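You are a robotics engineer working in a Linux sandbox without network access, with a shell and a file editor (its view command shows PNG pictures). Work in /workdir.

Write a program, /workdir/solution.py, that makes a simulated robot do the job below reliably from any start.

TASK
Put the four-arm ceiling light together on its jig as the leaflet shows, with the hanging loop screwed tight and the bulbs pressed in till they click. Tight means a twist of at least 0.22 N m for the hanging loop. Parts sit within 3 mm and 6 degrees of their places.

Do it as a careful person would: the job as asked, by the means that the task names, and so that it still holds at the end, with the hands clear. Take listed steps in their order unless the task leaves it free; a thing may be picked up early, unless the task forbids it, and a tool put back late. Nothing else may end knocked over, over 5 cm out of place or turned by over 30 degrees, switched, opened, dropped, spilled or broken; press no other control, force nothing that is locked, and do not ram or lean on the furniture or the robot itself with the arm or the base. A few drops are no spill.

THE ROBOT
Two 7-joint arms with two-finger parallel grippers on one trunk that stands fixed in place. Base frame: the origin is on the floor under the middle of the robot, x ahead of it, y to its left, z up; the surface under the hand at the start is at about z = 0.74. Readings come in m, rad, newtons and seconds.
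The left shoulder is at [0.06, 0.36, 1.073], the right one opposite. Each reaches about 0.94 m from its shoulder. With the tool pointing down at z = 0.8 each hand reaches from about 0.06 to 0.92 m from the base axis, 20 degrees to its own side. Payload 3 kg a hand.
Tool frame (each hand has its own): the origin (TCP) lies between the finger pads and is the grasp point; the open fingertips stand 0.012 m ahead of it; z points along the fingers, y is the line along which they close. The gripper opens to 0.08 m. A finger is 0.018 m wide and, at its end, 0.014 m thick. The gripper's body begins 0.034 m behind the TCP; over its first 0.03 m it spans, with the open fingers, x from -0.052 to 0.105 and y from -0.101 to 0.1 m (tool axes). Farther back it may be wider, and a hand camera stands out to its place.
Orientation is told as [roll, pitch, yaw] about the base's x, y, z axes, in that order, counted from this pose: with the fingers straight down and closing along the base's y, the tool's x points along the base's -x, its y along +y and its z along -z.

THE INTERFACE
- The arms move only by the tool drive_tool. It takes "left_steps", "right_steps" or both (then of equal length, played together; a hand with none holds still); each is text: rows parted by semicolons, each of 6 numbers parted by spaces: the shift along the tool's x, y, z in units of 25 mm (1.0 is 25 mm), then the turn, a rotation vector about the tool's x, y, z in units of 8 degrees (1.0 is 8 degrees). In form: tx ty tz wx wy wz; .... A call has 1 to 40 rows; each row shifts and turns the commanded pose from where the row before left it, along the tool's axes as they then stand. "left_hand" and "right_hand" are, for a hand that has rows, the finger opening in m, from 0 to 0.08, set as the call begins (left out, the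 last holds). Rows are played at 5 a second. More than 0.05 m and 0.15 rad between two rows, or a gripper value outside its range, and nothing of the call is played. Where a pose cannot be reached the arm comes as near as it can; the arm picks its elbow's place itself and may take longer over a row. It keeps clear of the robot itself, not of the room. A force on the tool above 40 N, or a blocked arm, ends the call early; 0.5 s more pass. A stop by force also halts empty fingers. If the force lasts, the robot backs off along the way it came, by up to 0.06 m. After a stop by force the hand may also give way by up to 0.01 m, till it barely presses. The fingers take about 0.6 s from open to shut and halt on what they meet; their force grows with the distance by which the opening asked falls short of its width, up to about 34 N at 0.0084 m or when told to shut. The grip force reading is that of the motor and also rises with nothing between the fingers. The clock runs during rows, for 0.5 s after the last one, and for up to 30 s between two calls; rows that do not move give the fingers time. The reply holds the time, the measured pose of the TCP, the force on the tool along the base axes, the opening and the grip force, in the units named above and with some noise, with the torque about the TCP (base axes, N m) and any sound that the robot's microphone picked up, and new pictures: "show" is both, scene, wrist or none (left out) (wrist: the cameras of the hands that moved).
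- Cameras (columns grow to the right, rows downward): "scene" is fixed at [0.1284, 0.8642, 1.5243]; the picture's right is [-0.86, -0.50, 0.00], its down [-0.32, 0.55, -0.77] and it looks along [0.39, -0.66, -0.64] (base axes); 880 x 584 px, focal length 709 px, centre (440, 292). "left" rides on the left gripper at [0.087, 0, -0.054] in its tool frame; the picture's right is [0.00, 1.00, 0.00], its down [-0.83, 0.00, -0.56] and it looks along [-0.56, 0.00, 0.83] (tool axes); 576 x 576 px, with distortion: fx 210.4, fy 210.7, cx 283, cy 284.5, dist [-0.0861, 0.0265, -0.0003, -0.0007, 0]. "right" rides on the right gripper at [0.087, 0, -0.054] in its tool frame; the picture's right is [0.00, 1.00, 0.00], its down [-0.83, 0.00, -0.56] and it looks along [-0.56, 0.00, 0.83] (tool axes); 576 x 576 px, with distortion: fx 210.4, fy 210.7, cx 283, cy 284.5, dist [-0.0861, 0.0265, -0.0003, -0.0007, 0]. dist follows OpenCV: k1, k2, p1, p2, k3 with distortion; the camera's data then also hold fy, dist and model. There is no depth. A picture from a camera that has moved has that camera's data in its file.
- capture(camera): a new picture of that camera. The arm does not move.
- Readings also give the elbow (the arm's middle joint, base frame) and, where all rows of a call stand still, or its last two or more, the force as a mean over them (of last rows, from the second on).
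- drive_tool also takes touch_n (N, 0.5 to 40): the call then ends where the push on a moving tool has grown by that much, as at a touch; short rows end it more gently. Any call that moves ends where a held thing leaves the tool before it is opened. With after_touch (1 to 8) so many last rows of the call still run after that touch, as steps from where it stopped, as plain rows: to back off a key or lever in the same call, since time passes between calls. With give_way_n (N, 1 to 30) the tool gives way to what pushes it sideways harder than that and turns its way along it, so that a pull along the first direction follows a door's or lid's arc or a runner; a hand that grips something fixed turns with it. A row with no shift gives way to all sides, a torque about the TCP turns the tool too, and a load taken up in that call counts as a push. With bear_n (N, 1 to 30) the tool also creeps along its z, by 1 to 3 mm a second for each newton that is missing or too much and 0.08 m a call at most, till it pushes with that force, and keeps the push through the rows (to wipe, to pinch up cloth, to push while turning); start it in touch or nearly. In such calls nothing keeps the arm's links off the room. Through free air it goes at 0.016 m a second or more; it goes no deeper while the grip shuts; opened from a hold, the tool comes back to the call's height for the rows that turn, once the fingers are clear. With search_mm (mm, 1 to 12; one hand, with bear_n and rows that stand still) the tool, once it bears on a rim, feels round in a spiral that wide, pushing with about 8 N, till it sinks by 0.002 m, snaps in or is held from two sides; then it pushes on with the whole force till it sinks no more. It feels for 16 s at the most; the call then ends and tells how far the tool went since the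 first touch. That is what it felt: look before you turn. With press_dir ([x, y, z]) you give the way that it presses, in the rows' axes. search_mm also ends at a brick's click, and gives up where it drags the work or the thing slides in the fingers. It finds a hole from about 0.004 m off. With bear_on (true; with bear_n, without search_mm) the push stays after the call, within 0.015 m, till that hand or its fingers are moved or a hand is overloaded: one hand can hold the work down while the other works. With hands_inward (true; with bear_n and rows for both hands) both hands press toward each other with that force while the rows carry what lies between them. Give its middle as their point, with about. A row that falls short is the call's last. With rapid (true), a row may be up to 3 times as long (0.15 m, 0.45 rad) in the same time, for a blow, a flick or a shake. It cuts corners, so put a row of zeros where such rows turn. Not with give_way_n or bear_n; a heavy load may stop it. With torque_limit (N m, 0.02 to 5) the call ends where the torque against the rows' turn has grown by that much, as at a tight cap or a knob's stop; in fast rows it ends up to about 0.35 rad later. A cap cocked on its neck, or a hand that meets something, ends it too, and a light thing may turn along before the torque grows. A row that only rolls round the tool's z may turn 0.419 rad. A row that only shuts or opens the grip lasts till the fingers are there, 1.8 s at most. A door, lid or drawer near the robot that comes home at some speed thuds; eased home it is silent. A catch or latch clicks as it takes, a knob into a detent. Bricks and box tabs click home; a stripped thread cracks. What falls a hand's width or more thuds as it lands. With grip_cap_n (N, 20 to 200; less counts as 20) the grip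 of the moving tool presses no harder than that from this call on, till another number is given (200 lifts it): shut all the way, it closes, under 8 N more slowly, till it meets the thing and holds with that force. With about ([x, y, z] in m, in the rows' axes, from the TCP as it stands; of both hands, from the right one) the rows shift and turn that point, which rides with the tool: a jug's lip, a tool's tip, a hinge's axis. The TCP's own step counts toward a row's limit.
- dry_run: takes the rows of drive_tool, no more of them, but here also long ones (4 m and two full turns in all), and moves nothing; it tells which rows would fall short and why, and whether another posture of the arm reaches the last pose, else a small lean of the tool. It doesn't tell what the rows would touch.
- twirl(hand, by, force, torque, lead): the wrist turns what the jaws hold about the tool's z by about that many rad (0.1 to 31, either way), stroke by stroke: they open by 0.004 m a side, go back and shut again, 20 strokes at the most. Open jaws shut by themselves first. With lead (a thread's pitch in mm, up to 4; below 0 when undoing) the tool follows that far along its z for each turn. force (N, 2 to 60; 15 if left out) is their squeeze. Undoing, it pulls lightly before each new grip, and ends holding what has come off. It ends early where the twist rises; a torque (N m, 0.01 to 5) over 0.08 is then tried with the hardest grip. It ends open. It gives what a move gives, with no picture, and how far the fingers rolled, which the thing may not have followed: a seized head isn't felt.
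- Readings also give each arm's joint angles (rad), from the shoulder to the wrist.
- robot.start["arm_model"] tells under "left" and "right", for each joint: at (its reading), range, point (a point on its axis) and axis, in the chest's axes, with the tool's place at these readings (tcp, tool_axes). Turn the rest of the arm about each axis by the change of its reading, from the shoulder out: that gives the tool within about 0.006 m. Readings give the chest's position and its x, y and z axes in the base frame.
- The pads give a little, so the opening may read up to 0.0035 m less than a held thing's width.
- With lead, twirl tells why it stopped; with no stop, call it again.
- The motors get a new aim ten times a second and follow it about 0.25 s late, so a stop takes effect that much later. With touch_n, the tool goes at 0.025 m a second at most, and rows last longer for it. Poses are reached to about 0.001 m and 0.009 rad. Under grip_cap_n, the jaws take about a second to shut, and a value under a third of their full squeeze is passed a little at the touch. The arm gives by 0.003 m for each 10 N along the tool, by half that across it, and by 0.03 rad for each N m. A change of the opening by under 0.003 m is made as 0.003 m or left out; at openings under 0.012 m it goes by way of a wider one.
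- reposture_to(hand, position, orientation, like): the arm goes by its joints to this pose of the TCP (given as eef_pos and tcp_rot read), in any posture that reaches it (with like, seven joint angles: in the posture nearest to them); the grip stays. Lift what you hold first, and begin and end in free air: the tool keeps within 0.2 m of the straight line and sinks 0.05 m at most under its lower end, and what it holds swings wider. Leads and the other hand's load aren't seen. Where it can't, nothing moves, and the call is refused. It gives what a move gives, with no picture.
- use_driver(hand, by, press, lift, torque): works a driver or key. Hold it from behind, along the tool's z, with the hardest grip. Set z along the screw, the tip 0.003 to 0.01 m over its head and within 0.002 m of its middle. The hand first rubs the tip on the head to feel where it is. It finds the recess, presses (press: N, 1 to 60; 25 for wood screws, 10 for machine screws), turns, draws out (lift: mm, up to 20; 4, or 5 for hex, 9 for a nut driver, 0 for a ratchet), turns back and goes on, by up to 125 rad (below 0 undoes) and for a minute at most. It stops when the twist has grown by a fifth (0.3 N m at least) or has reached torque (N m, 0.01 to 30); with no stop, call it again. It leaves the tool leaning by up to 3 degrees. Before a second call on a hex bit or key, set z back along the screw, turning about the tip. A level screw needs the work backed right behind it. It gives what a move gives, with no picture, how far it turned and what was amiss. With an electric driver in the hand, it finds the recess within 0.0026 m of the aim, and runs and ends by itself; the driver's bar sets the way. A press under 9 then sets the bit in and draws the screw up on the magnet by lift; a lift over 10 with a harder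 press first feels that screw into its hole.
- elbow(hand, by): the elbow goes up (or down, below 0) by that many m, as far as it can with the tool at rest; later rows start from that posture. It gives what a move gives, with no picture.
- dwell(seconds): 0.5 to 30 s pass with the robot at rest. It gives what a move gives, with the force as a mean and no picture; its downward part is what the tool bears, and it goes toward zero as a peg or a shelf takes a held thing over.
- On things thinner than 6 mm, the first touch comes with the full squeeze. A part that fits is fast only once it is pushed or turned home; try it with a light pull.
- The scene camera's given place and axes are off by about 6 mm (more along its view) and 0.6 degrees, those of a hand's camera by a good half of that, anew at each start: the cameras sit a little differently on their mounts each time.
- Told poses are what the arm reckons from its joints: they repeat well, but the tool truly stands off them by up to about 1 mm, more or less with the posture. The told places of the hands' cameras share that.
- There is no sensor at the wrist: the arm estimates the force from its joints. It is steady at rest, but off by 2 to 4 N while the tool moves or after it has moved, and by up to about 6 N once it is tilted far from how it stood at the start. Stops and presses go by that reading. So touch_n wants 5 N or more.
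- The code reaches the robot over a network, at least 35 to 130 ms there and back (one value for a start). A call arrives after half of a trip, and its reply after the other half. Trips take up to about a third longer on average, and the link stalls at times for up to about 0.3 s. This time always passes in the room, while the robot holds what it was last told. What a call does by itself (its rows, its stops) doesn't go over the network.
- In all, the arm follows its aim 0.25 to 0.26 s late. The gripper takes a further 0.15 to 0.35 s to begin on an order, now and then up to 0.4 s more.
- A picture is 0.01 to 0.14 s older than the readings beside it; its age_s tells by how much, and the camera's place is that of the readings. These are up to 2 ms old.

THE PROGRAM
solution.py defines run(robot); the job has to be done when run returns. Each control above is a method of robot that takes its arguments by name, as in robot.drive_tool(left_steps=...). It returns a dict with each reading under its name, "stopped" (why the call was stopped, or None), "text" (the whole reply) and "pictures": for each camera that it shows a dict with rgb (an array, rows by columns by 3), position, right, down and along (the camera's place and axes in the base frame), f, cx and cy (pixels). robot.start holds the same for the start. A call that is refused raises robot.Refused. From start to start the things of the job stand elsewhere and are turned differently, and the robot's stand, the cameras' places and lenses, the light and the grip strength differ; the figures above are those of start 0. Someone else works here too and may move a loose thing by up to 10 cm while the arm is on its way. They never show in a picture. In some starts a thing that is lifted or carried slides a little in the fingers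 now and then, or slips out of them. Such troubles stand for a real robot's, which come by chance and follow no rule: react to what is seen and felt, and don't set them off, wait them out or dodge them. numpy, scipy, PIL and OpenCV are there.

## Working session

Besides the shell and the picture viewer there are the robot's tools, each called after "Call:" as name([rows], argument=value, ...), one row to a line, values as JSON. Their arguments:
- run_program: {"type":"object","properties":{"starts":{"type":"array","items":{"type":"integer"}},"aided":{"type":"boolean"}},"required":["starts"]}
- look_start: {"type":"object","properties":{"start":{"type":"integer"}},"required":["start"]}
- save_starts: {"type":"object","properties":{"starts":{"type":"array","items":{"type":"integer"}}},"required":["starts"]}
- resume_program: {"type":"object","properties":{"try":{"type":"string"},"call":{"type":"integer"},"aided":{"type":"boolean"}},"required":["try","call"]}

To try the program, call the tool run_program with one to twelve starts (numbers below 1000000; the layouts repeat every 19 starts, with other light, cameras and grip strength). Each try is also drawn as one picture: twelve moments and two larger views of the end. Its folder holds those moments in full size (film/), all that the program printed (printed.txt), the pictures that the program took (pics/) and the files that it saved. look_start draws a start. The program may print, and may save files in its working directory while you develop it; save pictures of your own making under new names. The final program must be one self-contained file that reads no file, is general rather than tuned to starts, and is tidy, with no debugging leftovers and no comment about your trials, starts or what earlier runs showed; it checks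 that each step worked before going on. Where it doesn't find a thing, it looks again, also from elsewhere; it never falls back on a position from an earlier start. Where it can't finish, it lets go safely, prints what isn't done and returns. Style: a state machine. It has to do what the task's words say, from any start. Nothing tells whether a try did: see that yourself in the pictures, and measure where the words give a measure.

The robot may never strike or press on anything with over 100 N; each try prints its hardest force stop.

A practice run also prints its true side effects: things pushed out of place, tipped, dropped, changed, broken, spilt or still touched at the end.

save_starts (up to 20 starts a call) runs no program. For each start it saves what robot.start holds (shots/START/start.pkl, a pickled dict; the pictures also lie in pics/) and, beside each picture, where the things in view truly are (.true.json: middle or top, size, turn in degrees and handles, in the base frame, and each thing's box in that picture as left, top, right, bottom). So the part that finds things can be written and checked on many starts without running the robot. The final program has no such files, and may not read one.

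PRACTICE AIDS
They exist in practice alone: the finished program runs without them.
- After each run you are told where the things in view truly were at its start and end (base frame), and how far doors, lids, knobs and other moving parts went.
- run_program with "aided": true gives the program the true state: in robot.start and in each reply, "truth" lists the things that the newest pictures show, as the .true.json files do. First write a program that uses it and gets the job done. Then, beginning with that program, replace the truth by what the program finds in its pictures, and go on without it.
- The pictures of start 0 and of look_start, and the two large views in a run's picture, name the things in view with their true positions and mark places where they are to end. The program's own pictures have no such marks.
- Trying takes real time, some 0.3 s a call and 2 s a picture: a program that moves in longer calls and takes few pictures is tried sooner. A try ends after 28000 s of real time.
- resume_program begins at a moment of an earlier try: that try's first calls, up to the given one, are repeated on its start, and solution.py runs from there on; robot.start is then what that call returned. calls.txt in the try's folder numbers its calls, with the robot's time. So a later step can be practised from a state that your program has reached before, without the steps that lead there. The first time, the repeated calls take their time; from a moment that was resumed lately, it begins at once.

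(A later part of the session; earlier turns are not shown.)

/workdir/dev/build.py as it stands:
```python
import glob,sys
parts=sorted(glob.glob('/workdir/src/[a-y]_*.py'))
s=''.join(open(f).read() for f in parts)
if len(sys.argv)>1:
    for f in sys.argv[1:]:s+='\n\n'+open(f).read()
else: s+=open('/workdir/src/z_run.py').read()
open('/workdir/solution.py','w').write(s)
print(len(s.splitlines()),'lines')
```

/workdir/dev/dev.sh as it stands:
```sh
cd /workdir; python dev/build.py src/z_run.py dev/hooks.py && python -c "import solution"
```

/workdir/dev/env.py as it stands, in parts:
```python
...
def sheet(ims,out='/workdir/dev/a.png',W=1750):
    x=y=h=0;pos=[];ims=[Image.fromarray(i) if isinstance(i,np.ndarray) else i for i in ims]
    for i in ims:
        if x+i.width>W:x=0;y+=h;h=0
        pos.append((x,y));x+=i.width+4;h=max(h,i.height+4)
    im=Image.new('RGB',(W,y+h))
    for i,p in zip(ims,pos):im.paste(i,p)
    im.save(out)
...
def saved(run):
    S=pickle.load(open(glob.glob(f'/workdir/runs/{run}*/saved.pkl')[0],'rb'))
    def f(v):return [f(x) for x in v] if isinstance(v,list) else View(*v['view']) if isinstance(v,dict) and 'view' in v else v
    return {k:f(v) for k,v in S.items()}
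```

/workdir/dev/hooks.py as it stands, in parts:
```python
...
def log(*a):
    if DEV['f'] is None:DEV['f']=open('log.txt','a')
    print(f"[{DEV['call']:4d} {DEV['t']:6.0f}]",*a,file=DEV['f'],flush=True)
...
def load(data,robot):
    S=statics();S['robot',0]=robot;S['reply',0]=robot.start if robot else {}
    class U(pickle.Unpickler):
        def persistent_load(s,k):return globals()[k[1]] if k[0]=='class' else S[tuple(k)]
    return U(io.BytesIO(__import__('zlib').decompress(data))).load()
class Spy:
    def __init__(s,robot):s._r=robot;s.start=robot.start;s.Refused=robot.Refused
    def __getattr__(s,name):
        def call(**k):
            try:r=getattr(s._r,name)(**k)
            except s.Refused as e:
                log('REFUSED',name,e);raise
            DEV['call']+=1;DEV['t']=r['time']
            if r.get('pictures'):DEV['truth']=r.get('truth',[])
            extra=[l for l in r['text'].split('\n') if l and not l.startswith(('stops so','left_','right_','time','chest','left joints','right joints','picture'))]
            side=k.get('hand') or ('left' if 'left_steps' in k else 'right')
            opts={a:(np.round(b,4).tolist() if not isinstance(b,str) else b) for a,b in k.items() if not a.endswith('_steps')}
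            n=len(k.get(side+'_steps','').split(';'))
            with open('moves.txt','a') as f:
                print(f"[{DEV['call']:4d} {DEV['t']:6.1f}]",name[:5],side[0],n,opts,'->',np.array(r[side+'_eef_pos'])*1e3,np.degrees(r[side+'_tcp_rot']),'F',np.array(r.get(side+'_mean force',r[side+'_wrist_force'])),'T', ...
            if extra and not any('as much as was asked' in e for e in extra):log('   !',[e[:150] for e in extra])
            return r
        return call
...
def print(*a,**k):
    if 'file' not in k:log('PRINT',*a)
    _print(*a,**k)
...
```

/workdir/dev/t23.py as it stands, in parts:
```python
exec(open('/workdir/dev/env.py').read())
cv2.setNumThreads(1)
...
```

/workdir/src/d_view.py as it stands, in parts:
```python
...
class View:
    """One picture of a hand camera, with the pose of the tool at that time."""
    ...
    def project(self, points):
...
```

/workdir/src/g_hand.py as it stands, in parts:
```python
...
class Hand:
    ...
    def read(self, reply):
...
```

```bash
cd /workdir
python dev/sum.py 025_start2 025_start3 025_start4 025_start5 025_start6 025_start7 025_start8 025_start10 | cut -c1-170
```

```text
== 025_start2 24 moves 6 aside 3 snaps [ 573   1708] END real 1564 cpu 114 mem 302
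   > MOVE left LOOP [597.5 435.9 747.6] cost 0.7 along 8 pitch 45 yaw -154 -> SEAT [699.5 129.9 884. ]
     253 tight NOTE tight True idle 0.1
   > MOVE left DISH [742. 380.7 747.1] cost 0.4 along 17 pitch 0 yaw -135 -> SEAT [618.1 48.7 804. ]
     277 inser hold True sup 0.37 moved [ 1.6 -0.2 1.7] [0.2 0.2 0. ] ERR [2.4 0.8 2.5] tilt 0.2/0
     280 inser hold True sup 0.37 moved [-0. -0.4 -0.3] [ 0.1 -0. 0. ] ERR [2. 1. 2.5] tilt 0.2/0
     283 inser ! ['the left tool went since the first touch: [0.0022, 0.0002, 0.0001]', 'stopped in row 2 (left hand): it sank and bears again, o
   > MOVE right TUBE [ 669.9 -303.9 760.6] cost 1.1 along 34 pitch 20 yaw 60 -> ASIDE [ 560. -220. 740.]
     378 carry ! ['stopped in row 9 (right hand): the held thing left the tool; the commanded pose is now the measured one']
     378 carry ROUTE FAILED right [ 560. -220. 804.4] stopped in row 9 (right hand): the held thing left the tool; the commanded pose is now the measured one
     379 carry PRINT The candle tube slipped out of the fingers.
     380 searc SEARCH
   > MOVE right BULB [ 650. -143.6 752.2] cost 0.7 along 29 pitch 35 yaw -25 -> SEAT [618.1 48.7 839.5]
     427 inser ! ['the right tool went since the first touch: [-0.0005, -0.0037, 0.001]', 'stopped in row 2 (right hand): it sank and bears again
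   > MOVE left BULB [ 643.3 -136.5 752.2] cost 0.6 along 29 pitch 45 yaw -152 -> SEAT [781. 211.1 839.5]
     567 inspe support BULB [616.6 49.9 870.9] 0.3 ERR [ -3.4 -162. 1.8] tilt 0.9/0
     573 finis PRINT Not done: 1 x bulb not heard to click.
== 025_start3 24 moves 6 aside 4 snaps [ 565   1618] END real 1500 cpu 118 mem 299
   > MOVE left LOOP [660. 260. 746.8] cost 0.3 along 8 pitch 45 yaw 88 -> SEAT [ 650.8 -120.1 884. ]
     208 inser ! ['the left tool went since the first touch: [0.0003, 0.0002, 0.0]', 'stopped in row 2 (left hand): it sank and bears again, or i
     300 tight NOTE tight True idle 0.19
   > MOVE right BULB [ 805.8 -434.9 752.6] cost 2.0 along 29 pitch 35 yaw -154 -> SEAT [ 732.1 -201.4 839.5]
     464 appro support BULB [ 729.2 -406.2 752.5] None ERR [-77.9 28.1 0.6] tilt 92.9/94
   > MOVE right BULB [ 663.9 -344.6 752.4] cost 3.0 along 29 pitch 35 yaw -23 -> SEAT [569.5 -38.8 839.5]
     486 appro support BULB [ 729.2 -406.2 752.5] None ERR [ 65.1 -61.9 0.6] tilt 92.9/94
== 025_start4 10 moves 6 aside 0 snaps [ 291   1069] END real 863 cpu 111 mem 302
   > MOVE left LOOP [617.1 216.4 747.2] cost 12.6 along 24 skew 90 pitch 45 yaw 41 -> ASIDE [368.4 160.2 752.7]
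     52 carry ! ['heard: thud', 'stopped in row 8 (left hand): the held thing left the tool; the commanded pose is now the measured one']
     52 carry ROUTE FAILED left [379.8 140.3 787.2] stopped in row 8 (left hand): the held thing left the tool; the commanded pose is now the measured one
     53 carry PRINT The hanging loop slipped out of the fingers.
     54 searc SEARCH
     70 searc missing {'LOOP': 1} cal 2 cpu 14.9
     70 surve SURVEY
   > MOVE left ARM [588.6 513.5 777.5] cost 0.5 along 66 pitch 0 yaw 45 -> SEAT [731.7 211.4 775. ]
     199 carry ! ['heard: thud', 'stopped in row 16 (left hand): the held thing left the tool; the commanded pose is now the measured one']
     199 carry ROUTE FAILED left [731.8 211.4 882.9] stopped in row 16 (left hand): the held thing left the tool; the commanded pose is now the measured one
     200 carry PRINT The arm slipped out of the fingers.
     201 searc SEARCH
   > MOVE left ARM [619.6 359.4 750.9] cost 5.9 along 62 pitch 0 yaw -60 -> ASIDE [639.2 414.4 751.9]
     246 surve SURVEY
     291 finis PRINT Not done: 1 x arm not fitted; 1 x column not fitted; 1 x hanging loop not fitted; 4 x dish not fitted; 4 x candle tube not fitted; 4 x bulb not 
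== 025_start5 25 moves 5 aside 4 snaps [ 593   1824] END real 1641 cpu 122 mem 298
   > MOVE left LOOP [452.3 332. 747.7] cost 0.5 along 8 pitch 45 yaw 84 -> SEAT [ 651.9 -121.3 884. ]
     190 inser ! ['the left tool went since the first touch: [-0.0006, 0.0005, 0.0001]', 'stopped in row 2 (left hand): it sank and bears again, 
     278 tight NOTE tight True idle -0.01
   > MOVE right DISH [ 861.3 -439.1 747.1] cost 1.7 along 17 pitch 20 yaw -120 -> SEAT [733.4 -40.2 804. ]
     329 appro support BULB [ 788.3 -427. 752.2] None ERR [ 1.4 -3.1 0.2] tilt 91.7/94
     333 choos CHOOSE
   > MOVE right DISH [ 861.2 -438.5 747.1] cost 2.2 along 17 pitch -20 yaw 30 -> SEAT [733.4 -40.2 804. ]
     335 appro support DISH [ 861.2 -438.5 747.1] 0.08 ERR [-50.8 48.5 0. ] tilt 0.0/0
     335 searc SEARCH
   > MOVE right DISH [ 912.3 -489.5 747.1] cost 2.4 along 17 pitch 35 yaw -195 -> SEAT [733.4 -40.2 804. ]
     344 appro support BULB [ 829. -527.3 752. ] None ERR [ 1.1 -2.3 0. ] tilt 92.3/94
   > MOVE left TUBE [ 475.5 -237.5 760.6] cost 0.7 along 34 pitch 0 yaw -15 -> SEAT [570.8 -39.8 808. ]
     423 inser ! ['the left tool went since the first touch: [-0.0016, 0.0011, -0.0413]', 'stopped in row 2 (left hand): it sank and bears again,
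   > MOVE right BULB [ 640.7 -322.2 752.7] cost 0.4 along 29 pitch 35 yaw -90 -> SEAT [ 733. -202.9 839.5]
     482 inser ! ['the right tool went since the first touch: [-0.0016, -0.0021, -0.0088]', 'stopped in row 2 (right hand): it sank and bears aga
== 025_start6 21 moves 3 aside 3 snaps [ 532   1552] END real 1425 cpu 102 mem 297
   > MOVE left LOOP [420.3 320.2 747.2] cost 0.5 along 8 pitch 45 yaw 59 -> SEAT [650.6 180.7 884. ]
     247 tight NOTE tight True idle 0.01
   > MOVE left TUBE [ 562.3 -125.3 760.6] cost 0.4 along 34 pitch 0 yaw -210 -> SEAT [732. 99.4 808. ]
     337 inser ! ['the left tool went since the first touch: [-0.0009, -0.0006, 0.0]', 'stopped in row 2 (left hand): it sank and bears again, or
   > MOVE right TUBE [ 706.4 -292.5 760.6] cost 0.7 along 34 pitch 20 yaw 90 -> SEAT [569.2 261.9 808. ]
     378 relea seat sup 0.40 moved [-0.9 -0.6 0. ] [ 0. 0. -0.] [568.3 261.3 808. ]
   > MOVE right TUBE [ 843.2 -135.2 760.6] cost 0.8 along 34 pitch -20 yaw 60 -> SEAT [569.3 99.3 808. ]
     393 inser ! ['the right tool went since the first touch: [0.0005, -0.0024, -0.0422]', 'stopped in row 2 (right hand): it sank and bears agai
   > MOVE right BULB [616.9 -26.1 753.3] cost 0.5 along 29 pitch 45 yaw -71 -> SEAT [732. 99.4 839.5]
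     429 inser hold True sup 0.40 moved [-1.7 -0.3 -0.9] [ 0.4 -2.5 0. ] ERR [-0.7 -1.9 0.3] tilt 2.8/3
     429 inser seat sup 0.39 moved [-2.6 -0.9 0.2] [ 0. 0. -0.5] [729.4 98.5 839.7]
     434 inser ! ['the right tool went since the first touch: [0.0002, -0.0028, -0.0089]', 'stopped in row 2 (right hand): it sank and bears agai
   > MOVE left BULB [ 478.9 -121.1 752.3] cost 1.0 along 29 pitch 45 yaw -151 -> SEAT [731.9 262. 839.5]
     532 finis PRINT Not done: 1 x bulb not heard to click.
== 025_start7 7 moves 3 aside 0 snaps [ 195    721] END real 632 cpu 79 mem 302
   > MOVE right DISH [645.5 56.6 747.1] cost 4.7 along 0 aside 26 pitch 12 yaw 60 -> ASIDE [380. 280. 740.]
     48 grasp PRINT The dish slipped out of the fingers.
     49 searc SEARCH
     50 searc ! ['heard: thud']
   > MOVE left ARM [879.5 334. 777.5] cost 1.3 along 66 pitch -35 yaw -45 -> SEAT [ 569.4 -101.4 775. ]
     141 carry ! ['heard: thud', 'stopped in row 5 (left hand): the held thing left the tool; the commanded pose is now the measured one']
     141 carry ROUTE FAILED left [ 568.9 -101.7 883.2] stopped in row 5 (left hand): the held thing left the tool; the commanded pose is now the measured one
     142 carry PRINT The arm slipped out of the fingers.
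     143 searc SEARCH
     149 surve SURVEY
     195 finis PRINT Not done: 1 x arm not fitted; 1 x column not fitted; 1 x hanging loop not fitted; 4 x dish not fitted; 4 x candle tube not fitted; 4 x bulb not 
== 025_start8 26 moves 8 aside 4 snaps [ 618   1929] END real 1691 cpu 111 mem 298
   > MOVE right DISH [769.9 -52.2 747.1] cost 4.2 along 17 pitch -20 yaw 60 -> ASIDE [440. 260. 740.]
     49 choos CHOOSE
   > MOVE right DISH [769.9 -52.6 747.1] cost 4.1 along 0 aside -26 pitch 12 yaw -60 -> ASIDE [ 740. -120. 740.]
     51 appro support DISH [769.9 -52.6 747.1] 0.13 ERR [14.9 62.4 0. ] tilt 0.0/0
     51 searc SEARCH
   > MOVE left LOOP [620.5 379.4 747.4] cost 0.3 along 8 pitch 45 yaw 30 -> SEAT [749.6 31.5 884. ]
     210 inser ! ['the left tool went since the first touch: [-0.0011, 0.0005, 0.0002]', 'stopped in row 2 (left hand): it sank and bears again, 
     302 tight NOTE tight True idle -0.06
   > MOVE right DISH [ 755.1 -114.6 747.1] cost 1.0 along 17 pitch 20 yaw -75 -> SEAT [831. -49.7 804. ]
     375 inser hold True sup 0.41 moved [0. 0.2 0.3] [-0.2 -0.2 -0. ] ERR [ 0.1 0.7 -0.4] tilt 0.5/0
   > MOVE right TUBE [ 588.1 -415.2 760.6] cost 0.5 along 34 pitch 20 yaw 0 -> SEAT [668.4 -49.9 808. ]
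     395 inser ! ['the right tool went since the first touch: [-0.0008, -0.0014, 0.0]', 'stopped in row 2 (right hand): it sank and bears again, 
== 025_start10 25 moves 5 aside 3 snaps [ 593   1796] END real 1585 cpu 113 mem 299
   > MOVE right BULB [ 732. -192.7 752.7] cost 4.4 along 29 skew 90 pitch 20 yaw -97 -> ASIDE [440. 69.1 752.3]
     59 appro support TUBE [ 662.6 -243.9 760.6] None ERR [ 0.6 -0.9 0.5] tilt 0.0/0
   > MOVE right COLUMN [574.8 276. 782.5] cost 0.5 along 79 pitch 20 yaw -165 -> SEAT [700.7 -70.8 799. ]
     168 choos CHOOSE
   > MOVE right COLUMN [575.3 274.5 782.5] cost 0.5 along 79 pitch -20 yaw 90 -> SEAT [700.7 -70.8 799. ]
     170 appro support COLUMN [575.3 274.5 782.5] 0.12 ERR [-21.7 -47.5 -0.5] tilt 0.0/0
     170 searc SEARCH
   > MOVE left COLUMN [597.1 320.8 782.5] cost 0.7 along 79 pitch 20 yaw 0 -> SEAT [700.7 -70.8 799. ]
     189 inser seat sup 0.39 moved [-0.7 0.7 -0. ] [0. 0. 0.1] [700. -70.1 799. ]
     191 inser seat sup 0.37 moved [-0.2 0.7 0. ] [0. 0. 0.2] [700.5 -70.1 799. ]
     196 relea seat sup 0.40 moved [-0.2 1.2 -0.1] [ 0. 0. -0.1] [700.4 -69.5 798.9]
   > MOVE left LOOP [543. 141.6 747.8] cost 0.4 along 8 pitch 45 yaw 40 -> SEAT [700.7 -70.8 884. ]
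     299 tight NOTE tight True idle -0.04
   > MOVE right TUBE [ 597.9 -338. 760.6] cost 0.5 along 34 pitch 20 yaw 60 -> SEAT [ 619.4 -152.1 808. ]
     435 appro support BULB [ 584.6 -268. 752.7] None ERR [ 0.5 -1.6 0.8] tilt 93.8/94
   > MOVE right BULB [ 493.7 -266.9 752.7] cost 0.6 along 29 pitch 35 yaw -129 -> SEAT [ 619.4 -152.1 839.5]
     482 inser ! ['the right tool went since the first touch: [-0.0017, 0.0028, -0.0081]', 'stopped in row 2 (right hand): it sank and bears agai
   > MOVE left BULB [ 399.3 -300.2 752.3] cost 0.6 along 29 pitch 45 yaw -180 -> SEAT [619.4 10.5 839.5]
     593 finis PRINT Not done: 1 x bulb not heard to click.
```

```bash
cd /workdir; cat > dev/lg.sh <<'E'
# usage: lg.sh RUN FROM TO  (log)   |  lg.sh RUN FROM TO m (moves)
if [ -z "$4" ]; then awk -v a=$2 -v b=$3 '{c=substr($0,2,4)+0} c>=a&&c<=b' /workdir/runs/$1/log.txt | sed -e 's/  */ /g' | cut -c1-165
else awk -v a=$2 -v b=$3 '{c=substr($0,2,4)+0} c>=a&&c<=b' /workdir/runs/$1/moves.txt | sed -e 's/ q \[[^]]*\]//; s/  */ /g; s/; the commanded.*//; s/stopped in row/STOP/; s/the force on the tool changed by as much as was asked/touch/; s/drive //' | cut -c1-200; fi
E
for s in 2 6 10 9; do grep -n -A12 PRESS runs/025_start$s/log.txt | grep -E "PRESS|snap|support" | cut -d- -f2- | cut -c1-120 | head -12; echo; done
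```

```text
477:[ 428   1270] PRESS
[ 438   1283]     support BULB [616.6  49.9 870.9] 0.54 ERR [ 53.6 -67.  117.8] tilt 0.9/94
[ 441   1298]     support BULB [ 761.3 -187.2  754. ] 0.75 ERR [-1.   0.9  0.8] tilt 76.4/76
515:[ 466   1356] PRESS
[ 471   1362]    ! ['heard: snap']
[ 475   1367]     support BULB [779.2  48.8 868.6] 0.6 ERR [-1.8  0.8 -0.5] tilt 0.3/0
[ 478   1381]     support BULB [562.  116.7 751.8] 0.62 ERR [ 0.  -0.9 -0.1] tilt 93.9/94
554:[ 506   1468] PRESS
[ 510   1473]    ! ['heard: snap']
[ 514   1478]     support BULB [619.8 211.4 869.3] 0.66 ERR [-0.2 -0.6  0.2] tilt 0.6/0
[ 520   1520]     support BULB [ 913.  -164.3  752.5] 0.71 ERR [ 0.3 -0.3  0.6] tilt 94.0/94
593:[ 551   1627] PRESS

457:[ 411   1194] PRESS
[ 415   1198]    ! ['heard: snap']
[ 419   1203]     support BULB [568.1  99.4 868.7] 0.65 ERR [-1.   0.4 -0.4] tilt 0.7/0
[ 422   1214]     support BULB [615.3 -25.6 753.6] 0.66 ERR [-1.   1.5  1.7] tilt 96.2/94
484:[ 435   1244] PRESS
[ 440   1250]    ! ['heard: snap']
[ 444   1254]     support BULB [729.4  98.3 869.3] 0.47 ERR [-0.5  0.3  0.2] tilt 0.9/0
[ 451   1297]     support BULB [420.9  19.7 752.6] 0.66 ERR [0.9 0.8 0.6] tilt 94.2/94
509:[ 462   1324] PRESS
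[ 474   1339]     support BULB [570.2 261.8 868.7] 0.72 ERR [ 0.2 -0.2 -0.4] tilt 0.2/0
[ 481   1378]     support BULB [ 771.9 -107.7  753. ] 0.67 ERR [  40.9 -205.2 -115. ] tilt 93.8/0
547:[ 509   1468] PRESS

511:[ 483   1477] PRESS
[ 494   1490]     support BULB [ 618.4 -151.2  869.3] 0.63 ERR [-0.6 -0.2  0.1] tilt 0.8/0
[ 497   1508]     support BULB [439.9  39.5 752.6] 0.64 ERR [-179.2  191.6 -115.4] tilt 91.1/0
535:[ 508   1538] PRESS
[ 512   1542]    ! ['heard: snap']
[ 516   1547]     support BULB [ 781.  -151.3  869.3] 0.66 ERR [162.   -0.3   0.2] tilt 0.5/0
[ 519   1561]     support BULB [ 534.2 -394.9  752.5] 0.69 ERR [ 0.1 -2.   0.6] tilt 93.5/94
560:[ 531   1593] PRESS
[ 536   1599]    ! ['heard: snap']
[ 540   1604]     support BULB [783.    9.3 869.3] 0.7 ERR [ 1.  -1.7  0.1] tilt 0.3/0
[ 543   1620]     support BULB [ 584.2 -267.2  752.9] 0.71 ERR [ 0.2 -0.8  1. ] tilt 91.9/94
599:[ 571   1706] PRESS

485:[ 457   1389] PRESS
[ 472   1407]     support BULB [ 567.3 -100.1  868.2] 0.69 ERR [-1.7  0.9 -0.9] tilt 0.6/0
[ 479   1455]     support BULB [ 377.9 -339.2  753. ] 0.69 ERR [-241.    43.5    1. ] tilt 91.7/94
```

```bash
cd /workdir; sh dev/lg.sh 025_start2 420 438; sh dev/lg.sh 025_start2 425 436 m;echo; sh dev/lg.sh 025_start2 466 472 m; echo; sh dev/lg.sh 025_start6 462 472 m; echo;  sh dev/lg.sh 025_start10 481 492 m; echo; sh dev/lg.sh 025_start9 457 470 m
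```

```text
[ 421 1255] INSERT
[ 422 1256] settle [-0.4 -0.2 0.1] [ 0.1 0.4 -0. ]
[ 422 1256] hold True sup 0.55 moved [-0.5 1.3 -0.3] [-0.1 -0.1 -0. ] ERR [ 53.4 -68.8 144.8] tilt 0.5/94
[ 422 1256] seat sup 0.64 moved [-1.7 1.2 0.1] [ 0. 0. -0.5] [616.4 49.9 839.6]
[ 423 1258] lower gap 0.6 xy [0.4 0. ] F [-0.6 1.6 0.3] 
[ 424 1258] settle [0.4 0. 0.6] [-0.1 0.1 0. ]
[ 424 1258] hold True sup 0.62 moved [-0.4 0.2 -0.1] [-0.1 -0. -0. ] ERR [ 53.7 -66.9 134.1] tilt 0.1/94
[ 424 1258] seat sup 0.69 moved [-1.8 1.8 0.1] [ 0. 0. -0.5] [616.3 50.5 839.6]
[ 425 1260] lower gap -0.0 xy [-0.7 0.2] F [-0.4 2.1 0.8] 
[ 426 1261] lower gap 13.3 xy [-0.4 0.6] F [-0.4 1.7 0.6] stop
[ 427 1269] ! ['the right tool went since the first touch: [-0.0005, -0.0037, 0.001]', 'stopped in row 2 (right hand): it sank and bears again, or is held from two s
[ 428 1270] lower gap 3.3 xy [-0.2 0.1] F [-2.5 1. 10.2] 
[ 428 1270] PRESS
[ 435 1279] RELEASE
[ 438 1283] settle [-0.8 0.8 -1.8] [-0.1 0.1 0.1]
[ 438 1283] seat sup 0.55 moved [-1.6 2.2 0.2] [ 0. 0. -0.5] [616.5 50.9 839.7]
[ 438 1283] support BULB [616.6 49.9 870.9] 0.54 ERR [ 53.6 -67. 117.8] tilt 0.9/94
[ 438 1283] CHOOSE
[ 438 1283] MOVE right BULB [ 761.1 -188.1 753.6] cost 3.2 along 3 aside 0 skew 0 pitch 0 open 23 yaw -72 -> ASIDE [ 654.6 -165.2 752.3] cpu 2.3
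[ 438 1283] APPROACH
[ 425 1259.9] r 3 {'touch_n': 7} -> [618.1 46.8 880.8] [ 0.2 -58.3 104.6] F [-0.4 2.1 0.8] T [-0.14, -0.19, 0.04] w 23.1 
[ 426 1261.2] r 6 {'touch_n': 7} -> [618.4 47.2 875.6] [ 0.2 -58.2 104.6] F [-0.4 1.7 0.6] T [-0.2, -0.14, 0.09] w 23.1 ["STOP 4 (right hand): touch
[ 427 1269.0] r 2 {'bear_n': 8, 'search_mm': 4, 'press_dir': [0.85, -0.0021, 0.5268]} -> [618.2 42.4 867.3] [ -0.9 -58.6 106. ] F [-0.7 0.3 7.4] T [-0.21, -0.09, -0.01] w 22.7 ['the right tool went si
[ 428 1270.2] r 3 {'touch_n': 10} -> [618. 42.5 865.6] [ -0.5 -58.4 105.3] F [-2.5 1. 10.2] T [-0.12, -0.11, -0.05] w 22.7 
[ 429 1271.4] r 3 {} -> [617.9 42.6 865. ] [ -0.7 -58.4 105.4] F [-2.1 0.5 13.6] T [-0.15, -0.13, -0.07] w 22.7 
[ 430 1272.6] r 3 {} -> [618. 42.6 864.9] [ -0.8 -58.5 105.6] F [-3.1 -0.2 19.9] T [-0.15, -0.1, -0.05] w 22.7 
[ 431 1273.8] r 3 {} -> [618. 42.6 864.9] [ -0.9 -58.6 105.6] F [-3.9 -0.7 24.7] T [-0.13, -0.08, -0.05] w 22.7 
[ 432 1275.0] r 3 {} -> [618.3 42.7 864.8] [ -1. -58.6 105.8] F [-4.3 -0.9 29.2] T [-0.11, -0.07, -0.05] w 22.7 
[ 433 1276.1] r 3 {} -> [618.7 42.7 864.5] [ -1.2 -58.7 105.9] F [-4.8 -0.9 33.9] T [-0.1, -0.07, -0.02] w 22.7 
[ 434 1277.3] r 3 {} -> [619. 43. 864.2] [ -1.2 -58.7 105.9] F [-4.9 -1. 36.5] T [-0.09, -0.07, -0.01] w 22.7 
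[ 435 1278.7] r 4 {} -> [619.1 43.3 864.5] [ -1.1 -58.6 105.8] F [-0.2 0.8 5.7] T [-0.15, -0.17, -0.08] w 22.7 
[ 436 1280.3] r 1 {'right_hand': 0.0388} -> [619.1 43.3 864.5] [ -0.9 -58.6 105.7] F [-0.4 1.6 1.2] T [-0.17, -0.18, -0.06] w 38.8 

[ 466 1356.5] r 6 {'touch_n': 7} -> [779.3 43.4 869.8] [ -0.2 -47.1 74.9] F [-0.7 0.6 1. ] T [-0.05, -0.17, -0.05] w 22.7 ["STOP 6 (right hand): touch
[ 467 1357.7] r 3 {} -> [779.3 43.3 869.6] [ -0.3 -47.2 74.9] F [-1. 0.9 3.4] T [0.0, -0.18, -0.05] w 22.7 
[ 468 1358.9] r 3 {} -> [779.5 43.3 869.3] [ -0.4 -47.3 75. ] F [-1.7 0.8 6.6] T [0.01, -0.18, -0.04] w 22.7 
[ 469 1360.1] r 3 {} -> [780. 43.3 869.1] [ -0.5 -47.3 75.1] F [-2.6 0.3 9.5] T [0.05, -0.17, -0.03] w 22.7 
[ 470 1361.3] r 3 {} -> [780.1 43.3 868.9] [ -0.6 -47.4 75.1] F [-2.5 -0.3 12.9] T [0.06, -0.17, -0.03] w 22.7 
[ 471 1362.5] r 3 {} -> [780. 43.3 868.3] [ -0.6 -47.5 75.2] F [-3.6 -0.2 14.2] T [0.1, -0.1, 0.07] w 22.7 ['heard: snap']
[ 472 1363.7] r 3 {} -> [779.8 43.2 868.4] [ -0.8 -47.6 75.4] F [-0.3 0.7 2.5] T [-0.02, -0.2, 0.03] w 22.7 

[ 462 1324.5] l 6 {'touch_n': 7} -> [571.4 265.6 868.1] [ -0.1 -47.4 -119.7] F [-1. 0.3 -3.8] T [-0.03, 0.01, 0.17] w 22.9 ['heard: snap', "STOP 6 (left hand): touch
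[ 463 1325.7] l 3 {} -> [571.4 265.7 868. ] [ -0.1 -47.4 -119.8] F [-2.5 1.2 1.9] T [-0.08, 0.04, 0.17] w 22.9 
[ 464 1326.9] l 3 {} -> [571.5 265.8 868. ] [ -0.1 -47.5 -119.8] F [-3.9 1.3 8.4] T [-0.09, 0.04, 0.18] w 22.9 
[ 465 1328.1] l 3 {} -> [571.8 266. 867.9] [ -0.1 -47.5 -119.9] F [-5.5 1.4 14.5] T [-0.12, 0.09, 0.15] w 22.9 
[ 466 1329.2] l 3 {} -> [572.1 266.3 867.8] [ 0. -47.6 -120. ] F [-6.7 1.7 19.7] T [-0.19, 0.1, 0.17] w 22.9 
[ 467 1330.4] l 3 {} -> [572.3 266.5 867.8] [ 0.1 -47.5 -120. ] F [-8.8 3.3 26.1] T [-0.18, 0.08, 0.16] w 22.9 
[ 468 1331.6] l 3 {} -> [572.4 266.6 867.7] [ 0.5 -47.5 -120.3] F [-7.6 2.4 31.5] T [-0.26, -0.01, 0.19] w 22.9 
[ 469 1332.8] l 3 {} -> [572.4 266.8 866.3] [ 0.6 -47.5 -120.4] F [-8.2 3.1 34.2] T [-0.33, 0.02, 0.21] w 22.9 
[ 470 1334.0] l 3 {} -> [572.8 267.1 864.8] [ 0.4 -47.5 -120.3] F [-8.8 3. 35.7] T [-0.28, -0.03, 0.28] w 22.9 
[ 471 1335.3] l 4 {} -> [572.7 267. 864.9] [ 0.5 -47.3 -120.3] F [-2.5 1.4 0. ] T [-0.13, -0.21, 0.28] w 22.8 
[ 472 1336.5] l 1 {'left_hand': 0.0388} -> [572.7 267. 864.9] [ 0.5 -47.3 -120.3] F [-2.5 1.4 -0.6] T [-0.2, -0.16, 0.29] w 38.9 

[ 481 1470.3] r 6 {'touch_n': 7} -> [ 618.7 -152.6 881.5] [ -0.4 -57.4 105.5] F [2.1 0.1 1. ] T [0.1, -0.04, 0.15] w 22.4 ["STOP 3 (right hand): touch
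[ 482 1475.7] r 2 {'bear_n': 8, 'search_mm': 4, 'press_dir': [0.8425, 0.0038, 0.5386]} -> [ 617.2 -149.8 873.6] [ -1.2 -58.2 106.1] F [1. 0.1 7.5] T [0.11, 0.14, -0.12] w 22.4 ['the right tool went si
[ 483 1476.8] r 3 {'touch_n': 10} -> [ 617.7 -149.9 871.8] [ -1.2 -58.2 106.2] F [ 1.1 -0.9 2.8] T [-0.01, 0.22, -0.1] w 22.4 ["STOP 3 (right hand): touch
[ 484 1478.0] r 3 {} -> [ 617.8 -149.9 871.8] [ -1.3 -58.2 106.3] F [ 0.2 -1.1 7.1] T [0.02, 0.26, -0.09] w 22.4 
[ 485 1479.2] r 3 {} -> [ 617.9 -150. 871.8] [ -1.3 -58.3 106.4] F [-1.1 -1.4 12.2] T [0.02, 0.3, -0.09] w 22.4 
[ 486 1480.3] r 3 {} -> [ 618. -150. 871.7] [ -1.3 -58.3 106.4] F [-2.4 -1.7 17.3] T [0.01, 0.34, -0.08] w 22.4 
[ 487 1481.5] r 3 {} -> [ 618.1 -150.1 871.7] [ -1.3 -58.4 106.4] F [-3.7 -2.1 22.5] T [0.02, 0.37, -0.1] w 22.4 
[ 488 1482.6] r 3 {} -> [ 618.2 -150.1 871.7] [ -1.3 -58.3 106.4] F [-4.8 -3.7 27.7] T [-0.01, 0.41, -0.1] w 22.4 
[ 489 1483.8] r 3 {} -> [ 618.1 -150.1 871.6] [ -1.3 -58.4 106.4] F [-6.1 -4.2 32.8] T [-0.03, 0.45, -0.11] w 22.4 
[ 490 1484.9] r 3 {} -> [ 618.3 -150.2 871.5] [ -1.5 -58.4 106.6] F [-7.1 -4.5 37.6] T [0.02, 0.46, -0.09] w 22.4 
[ 491 1486.3] r 4 {} -> [ 618.4 -150.2 871.6] [ -1.3 -58.4 106.4] F [ 0.8 -0.6 4.9] T [0.03, 0.23, -0.08] w 22.4 
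[ 492 1487.4] r 1 {'right_hand': 0.0388} -> [ 619.3 -149.9 870.6] [ -1.3 -58.4 106.4] F [ 0.5 -1. 2.8] T [0.0, 0.14, -0.11] w 38.6 

[ 457 1389.0] r 3 {'touch_n': 10} -> [ 570.1 -104.2 865.1] [ -1.4 -58.2 121.2] F [ 0.6 2.4 -5.1] T [0.21, 0.2, 0.23] w 22.9 ['heard: snap', "STOP 3 (right hand): touch
[ 458 1390.2] r 3 {} -> [ 570. -104.3 865. ] [ -1.5 -58.2 121.3] F [-0.2 1.3 0.2] T [0.23, 0.19, 0.25] w 22.9 
[ 459 1391.4] r 3 {} -> [ 570.1 -104.3 864.9] [ -1.5 -58.3 121.3] F [-1.1 0.9 6.7] T [0.24, 0.25, 0.28] w 22.9 
[ 460 1392.6] r 3 {} -> [ 570.1 -104.3 864.9] [ -1.5 -58.4 121.3] F [-2.1 0.4 12.7] T [0.25, 0.29, 0.26] w 22.9 
[ 461 1393.8] r 3 {} -> [ 570.2 -104.4 864.9] [ -1.6 -58.5 121.4] F [-3.2 -0.1 18.5] T [0.28, 0.33, 0.27] w 22.9 
[ 462 1395.0] r 3 {} -> [ 570.3 -104.3 864.8] [ -1.4 -58.6 121.3] F [-4.4 -0.6 24.2] T [0.33, 0.4, 0.26] w 22.9 
[ 463 1396.3] r 3 {} -> [ 570.2 -104.5 864.3] [ -1.4 -58.7 121.3] F [-5.6 -1.2 28.8] T [0.27, 0.4, 0.29] w 22.9 
[ 464 1397.5] r 3 {} -> [ 570.5 -104.7 862.9] [ -1.5 -58.6 121.4] F [-6. -1.4 30.9] T [0.28, 0.42, 0.28] w 23.2 
[ 465 1398.7] r 3 {} -> [ 570.4 -104.6 859.8] [ -1.6 -58.6 121.4] F [-5.7 -2.7 27.8] T [0.25, 0.29, 0.19] w 22.9 
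[ 466 1399.9] r 3 {} -> [ 570.6 -104.5 857.9] [ -1.6 -58.6 121.4] F [-5.5 -3.6 27.3] T [0.36, 0.3, 0.15] w 23.2 
[ 467 1401.1] r 3 {} -> [ 570.7 -104.4 853.2] [ -1.3 -58.5 121.1] F [-3.3 -1.5 18.3] T [0.35, 0.49, 0.18] w 22.6 
[ 468 1402.3] r 3 {} -> [ 570.8 -104.5 853.2] [ -1.4 -58.5 121.2] F [-4.4 -2.4 22.8] T [0.39, 0.51, 0.23] w 22.6 
[ 469 1403.5] r 3 {} -> [ 570.6 -104.3 853.3] [ -1.5 -58.4 121.2] F [ 0.5 -0.5 -3.5] T [0.28, 0.39, 0.18] w 22.6 
[ 470 1404.8] r 1 {'right_hand': 0.0388} -> [ 571.3 -104.4 853.9] [ -1.5 -58.4 121.2] F [ 0.3 0.4 -4.3] T [0.31, 0.37, 0.01] w 38.7 
```

```bash
cd /workdir; sh dev/lg.sh 025_start9 472 530 | grep -v settle | head -60; grep -c MOVE runs/025_start9/log.txt;  grep MOVE runs/025_start9/log.txt | tail -4 | cut -c1-170
```

```text
[ 472 1407] seat sup 0.59 moved [-1.4 1.1 0. ] [ 0. 0. -0.3] [566.8 -99.7 839.5]
[ 472 1407] support BULB [ 567.3 -100.1 868.2] 0.69 ERR [-1.7 0.9 -0.9] tilt 0.6/0
[ 472 1407] CHOOSE
[ 472 1407] MOVE left BULB [ 377.6 -338.5 753. ] cost 0.6 along 29 aside 0 skew 0 pitch 45 open 39 yaw -195 -> SEAT [568.4 61.9 839.5] cpu 0.1
[ 472 1407] APPROACH
[ 479 1455] support BULB [ 377.9 -339.2 753. ] 0.69 ERR [-241. 43.5 1. ] tilt 91.7/94
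[ 479 1455] GRASP
[ 481 1460] lower gap 0.4 xy [-0.7 -0.3] F [ 1.6 1.5 -1.5] 
[ 482 1461] grip w 23.2
[ 483 1462] CARRY
[ 484 1465] ! ['left hand out of reach, approached as far as the arm can: row 4 (row 4: the arm would meet the other arm; short by 0.018 m and 0.0 rad)']
[ 484 1465] ROUTE FAILED left [570.6 65.5 897.4] out of reach
[ 486 1467] ! ['left hand out of reach, approached as far as the arm can: row 1 (row 1: the arm would meet the other arm; short by 0.021 m and 0.0 rad)']
[ 486 1467] ROUTE FAILED left [570.6 65.5 897.4] out of reach
[ 486 1467] CARRY
[ 487 1470] SET_DOWN
[ 490 1474] lower gap 4.0 xy [-0.3 -0.6] F [ 1.8 -0.1 0.2] stop
[ 493 1478] support BULB [ 377.1 -339.6 752.1] 0.68 ERR [-241.8 43.1 0.1] tilt 91.2/94
[ 493 1478] CHOOSE
[ 493 1478] MOVE left BULB [ 377.1 -339.6 752.1] cost 0.4 along 29 aside 0 skew 0 pitch 45 open 39 yaw -195 -> SEAT [568.4 61.9 839.5] cpu 0.2
[ 493 1478] APPROACH
[ 495 1481] support BULB [ 376.9 -339.5 751.9] 0.7 ERR [-242. 43.2 -0. ] tilt 92.0/94
[ 495 1481] GRASP
[ 497 1486] lower gap 1.1 xy [-0.2 -0.6] F [2.4 1.5 1.7] 
[ 498 1488] grip w 23.2
[ 499 1489] CARRY
[ 500 1491] ! ['left hand out of reach, approached as far as the arm can: row 4 (row 4: the arm would meet the other arm; short by 0.024 m and 0.0 rad)']
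[ 500 1491] ROUTE FAILED left [571.4 67. 896.8] out of reach
[ 502 1493] ! ['left hand out of reach, approached as far as the arm can: row 1 (row 1: the arm would meet the other arm; short by 0.021 m and 0.0 rad)']
[ 502 1493] ROUTE FAILED left [571.4 67. 896.8] out of reach
[ 502 1493] CARRY
[ 503 1496] SET_DOWN
[ 506 1500] lower gap 3.6 xy [ 0.2 -0.6] F [ 3.1 -1. -2.1] stop
[ 509 1505] support BULB [ 377.3 -339.9 752.1] 0.71 ERR [-241.6 42.8 0.2] tilt 90.9/94
[ 509 1505] CHOOSE
[ 509 1505] MOVE left BULB [ 377.3 -339.9 752.1] cost 0.4 along 29 aside 0 skew 0 pitch 45 open 39 yaw -195 -> SEAT [568.4 61.9 839.5] cpu 0.2
[ 509 1505] APPROACH
[ 511 1508] support BULB [ 377.1 -340. 752. ] 0.67 ERR [-241.8 42.7 0. ] tilt 91.6/94
[ 511 1508] GRASP
[ 513 1513] lower gap 0.7 xy [ 0.3 -0.4] F [ 1.6 -0.3 -0.7] 
[ 514 1514] grip w 23.2
[ 515 1516] CARRY
[ 516 1518] ! ['left hand out of reach, approached as far as the arm can: row 4 (row 4: the arm would meet the other arm; short by 0.017 m and 0.0 rad)']
[ 516 1518] ROUTE FAILED left [571.1 66.6 896.4] out of reach
[ 518 1520] ! ['left hand out of reach, approached as far as the arm can: row 1 (row 1: the arm would meet the other arm; short by 0.021 m and 0.0 rad)']
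[ 518 1520] ROUTE FAILED left [571.1 66.6 896.4] out of reach
[ 518 1520] CARRY
[ 519 1523] SET_DOWN
[ 522 1527] lower gap 3.7 xy [0. 0.1] F [ 2. -1.5 1.9] stop
[ 525 1531] support BULB [ 377. -339.8 752.1] 0.7 ERR [-241.9 43. 0.1] tilt 91.3/94
[ 525 1531] CHOOSE
[ 525 1531] MOVE left BULB [ 377. -339.8 752.1] cost 0.4 along 29 aside 0 skew 0 pitch 45 open 39 yaw -195 -> SEAT [568.4 61.9 839.5] cpu 0.1
[ 525 1531] APPROACH
[ 527 1535] support BULB [ 377.4 -340.2 752.3] 0.68 ERR [-241.5 42.5 0.3] tilt 91.0/94
[ 527 1535] GRASP
[ 529 1540] lower gap 0.4 xy [-0.6 1. ] F [ 1.9 -0.7 2.4] 
[ 530 1541] grip w 22.9
89
[1533   3186]   MOVE left BULB [ 379.2 -352.6  752. ] cost 0.4 along 29 aside 0 skew 0 pitch 45 open 39 yaw -196 -> SEAT [568.4  61.9 839.5] cpu 0.1
[1549   3212]   MOVE left BULB [ 378.5 -353.5  752. ] cost 0.4 along 29 aside 0 skew 0 pitch 45 open 39 yaw -197 -> SEAT [568.4  61.9 839.5] cpu 0.2
[1565   3239]   MOVE left BULB [ 377.8 -353.8  752.1] cost 0.4 along 29 aside 0 skew 0 pitch 45 open 39 yaw -197 -> SEAT [568.4  61.9 839.5] cpu 0.1
[1581   3265]   MOVE left BULB [ 377.3 -354.3  752.1] cost 0.4 along 29 aside 0 skew 0 pitch 45 open 39 yaw -197 -> SEAT [568.4  61.9 839.5] cpu 0.1
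```

```bash
cd /workdir; sed -n '427,428p' runs/025_start2/moves.txt | sed 's/.* q \[[^]]*\]//'; sed -n '482,483p' runs/025_start10/moves.txt | sed 's/.* q \[[^]]*\]//'; grep -h -o "heard[^']*" runs/025*/moves.txt | sort | uniq -c; grep -h -B1 snap runs/02[45]*/moves.txt | grep -v snap | grep -o "F \[[^]]*\]" | awk '{print $NF}' | tr -d ']' | tr '\n' ' '; sh dev/lg.sh 025_start10 474 483; cat > dev/rl.py <<'E'
exec(open('/workdir/dev/env.py').read())
def looks(run):
    out={};d=glob.glob(f'/workdir/runs/{run}')[0];f=open(d+'/looks.pkl','rb')
    while True:
        try:r=pickle.load(f)
        except EOFError:break
        r['dir']=d;out[r['call']]=r
    return out
def view_of(r):
    g=sorted(glob.glob(f"{r['dir']}/pics/{r['call']:03d}_{r['side']}.png"))
    return View(dict(r['pic'],rgb=np.array(Image.open(g[0]).convert('RGB'))),r['tool'],r['opening'],r['mount'])
def crop(v,point,half=0.05,size=430):
    d=np.linalg.norm(point-v.eye);uv=v.project(np.array([point]))[0];h=half*v.focal[0]/d
    z=size/2/h;M=np.array([[z,0,size/2-uv[0]*z],[0,z,size/2-uv[1]*z]])
    return Image.fromarray(cv2.warpAffine(v.rgb,M,(size,size),flags=cv2.INTER_CUBIC)).rotate(180)
def devmod():
    g=globals()
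    exec(compile(open('/workdir/src/z_run.py').read(),'z_run','exec'),g)
    src=open('/workdir/dev/hooks.py').read()
    exec(src[:src.index('class Spy')].replace("open('log.txt','a')","sys.stdout"),g)
def ck(run,call):
    fs=glob.glob(f'/workdir/runs/{run}/ck/*.ck');f=max((f for f in fs if int(os.path.basename(f).split('_')[0])<=call),key=lambda f:int(os.path.basename(f).split('_')[0]))
    return load(open(f,'rb').read(),None)
devmod()
E
ls runs/025_start2/pics | tail -3; python - <<'E'
exec(open('/workdir/dev/rl.py').read())
L=looks('025_start2');ims=[]
for c in (422,424,438):ims.append(crop(view_of(L[c]),np.array([.6175,.05,.86])))
for c in [c for c in L if c>558]:ims.append(crop(view_of(L[c]),np.array([.6175,.05,.86])))
sheet(ims)
E
```

```text
 ['the right tool went since the first touch: [-0.0005, -0.0037, 0.001]', 'stopped in row 2 (right hand): it sank and bears again, or is held from two sides; the commanded pose is now the measured one']
 
 ['the right tool went since the first touch: [-0.0017, 0.0028, -0.0081]', 'stopped in row 2 (right hand): it sank and bears again, or is held from two sides; the commanded pose is now the measured one']
 ["stopped in row 3 (right hand): the force on the tool changed by as much as was asked; the commanded pose now lies on the row's line, as far along as the tool got"]
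     23 heard: snap
      4 heard: thud
12.3 12.9 13.2 11.9 12.1 15.8 10.3 9.9 12.4 19.2 11.9 12.9 15.9 8.9 14.8 14.9 16.6 9.5  16.3 13.6 16.2 11.4 14.8  9.1 15.3 13.3 16.9 16.3 3.7 [ 475 1464] INSERT
[ 476 1465] settle [-0.1 0.4 0.3] [ 0.2 0.1 -0.1]
[ 476 1465] hold True sup 0.67 moved [1. 0.6 0.7] [-0.2 -0.9 0. ] ERR [-0.1 -0.1 0.1] tilt 1.1/4
[ 476 1465] seat sup 0.69 moved [-2.2 2.1 0.2] [ 0. 0. -0.8] [ 617.2 -150. 839.7]
[ 478 1467] lower gap -0.0 xy [ 0.2 -0.2] F [ 1.5 -0.8 0.3] 
[ 479 1468] settle [ 0.2 -0.2 0.1] [ 0.1 0.1 -0. ]
[ 479 1468] hold True sup 0.57 moved [ 1.1 -0.2 0.5] [ 0.2 0.5 -0. ] ERR [-1.5 1. 1.1] tilt 0.4/7
[ 479 1468] seat sup 0.69 moved [-2.5 2.7 0.2] [ 0. 0. -0.7] [ 616.9 -149.4 839.7]
[ 480 1469] lower gap -0.1 xy [0.1 0.7] F [ 1.8 -0.9 -0.5] 
[ 481 1470] lower gap 15.3 xy [0.4 0.3] F [2.1 0.1 1. ] stop
[ 482 1476] ! ['the right tool went since the first touch: [-0.0017, 0.0028, -0.0081]', 'stopped in row 2 (right hand): it sank and bears again, or is held from two 
[ 483 1477] lower gap 5.6 xy [ 0.5 -0.1] F [ 1.1 -0.9 2.8] stop
[ 483 1477] PRESS
622_left.png
624_left.json
624_left.pngTraceback (most recent call last):
  File "<stdin>", line 3, in <module>
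  File "<string>", line 11, in view_of
IndexError: list index out of range
```

```bash
cd /workdir; head -12 runs/025_start2/calls.txt; tail -3 runs/025_start2/calls.txt; ls runs/025_start2/pics | grep png | head -12 | tr '\n' ' '; ls runs/025_start2/pics | grep png | wc -l; python - <<'E'
s=open('/workdir/dev/rl.py').read()
s=s.replace("        r['dir']=d;out[r['call']]=r\n    return out","""        r['dir']=d;out[r['call']]=r
    pics=[p for p in sorted(glob.glob(d+'/pics/*.png'),key=lambda p:int(os.path.basename(p).split('_')[0])) if 'scene' not in p]
    pos=np.array([json.load(open(p[:-3]+'json'))['position'] for p in pics]);k=0
    for r in out.values():
        while k<len(pics) and np.abs(pos[k]-r['pic']['position']).max()>1e-6:k+=1
        r['file']=pics[k] if k<len(pics) else None;k+=1
    return out""").replace("""    g=sorted(glob.glob(f"{r['dir']}/pics/{r['call']:03d}_{r['side']}.png"))\n""","").replace("g[0]","r['file']")
open('/workdir/dev/rl.py','w').write(s)
E
python - <<'E'
exec(open('/workdir/dev/rl.py').read())
L=looks('025_start2');ims=[];print(len(L),[(c,os.path.basename(r['file'] or '')) for c,r in L.items()][::20])
for c in (422,424,438):ims.append(crop(view_of(L[c]),np.array([.6175,.05,.86])))
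for c in [c for c in L if c>558]:ims.append(crop(view_of(L[c]),np.array([.6175,.05,.86])))
sheet(ims)
E
```

```text
1 8.8 s drive_tool
2 13.2 s drive_tool
3 14.9 s reposture_to
4 21.5 s drive_tool
5 22.4 s drive_tool
6 29.4 s drive_tool
7 30.4 s drive_tool
8 36.1 s drive_tool
9 37.1 s drive_tool
10 42.1 s drive_tool
11 43.0 s drive_tool
12 51.9 s drive_tool
571 1698.2 s drive_tool
572 1707.0 s drive_tool
573 1708.2 s drive_tool
000_left.png 000_right.png 000_scene.png 008_left.png 011_left.png 014_left.png 017_left.png 021_left.png 024_left.png 028_left.png 031_left.png 039_right.png 116
113 [(5, '008_left.png'), (68, '094_left.png'), (151, '186_left.png'), (310, '356_right.png'), (393, '443_left.png'), (504, '559_left.png')]
```

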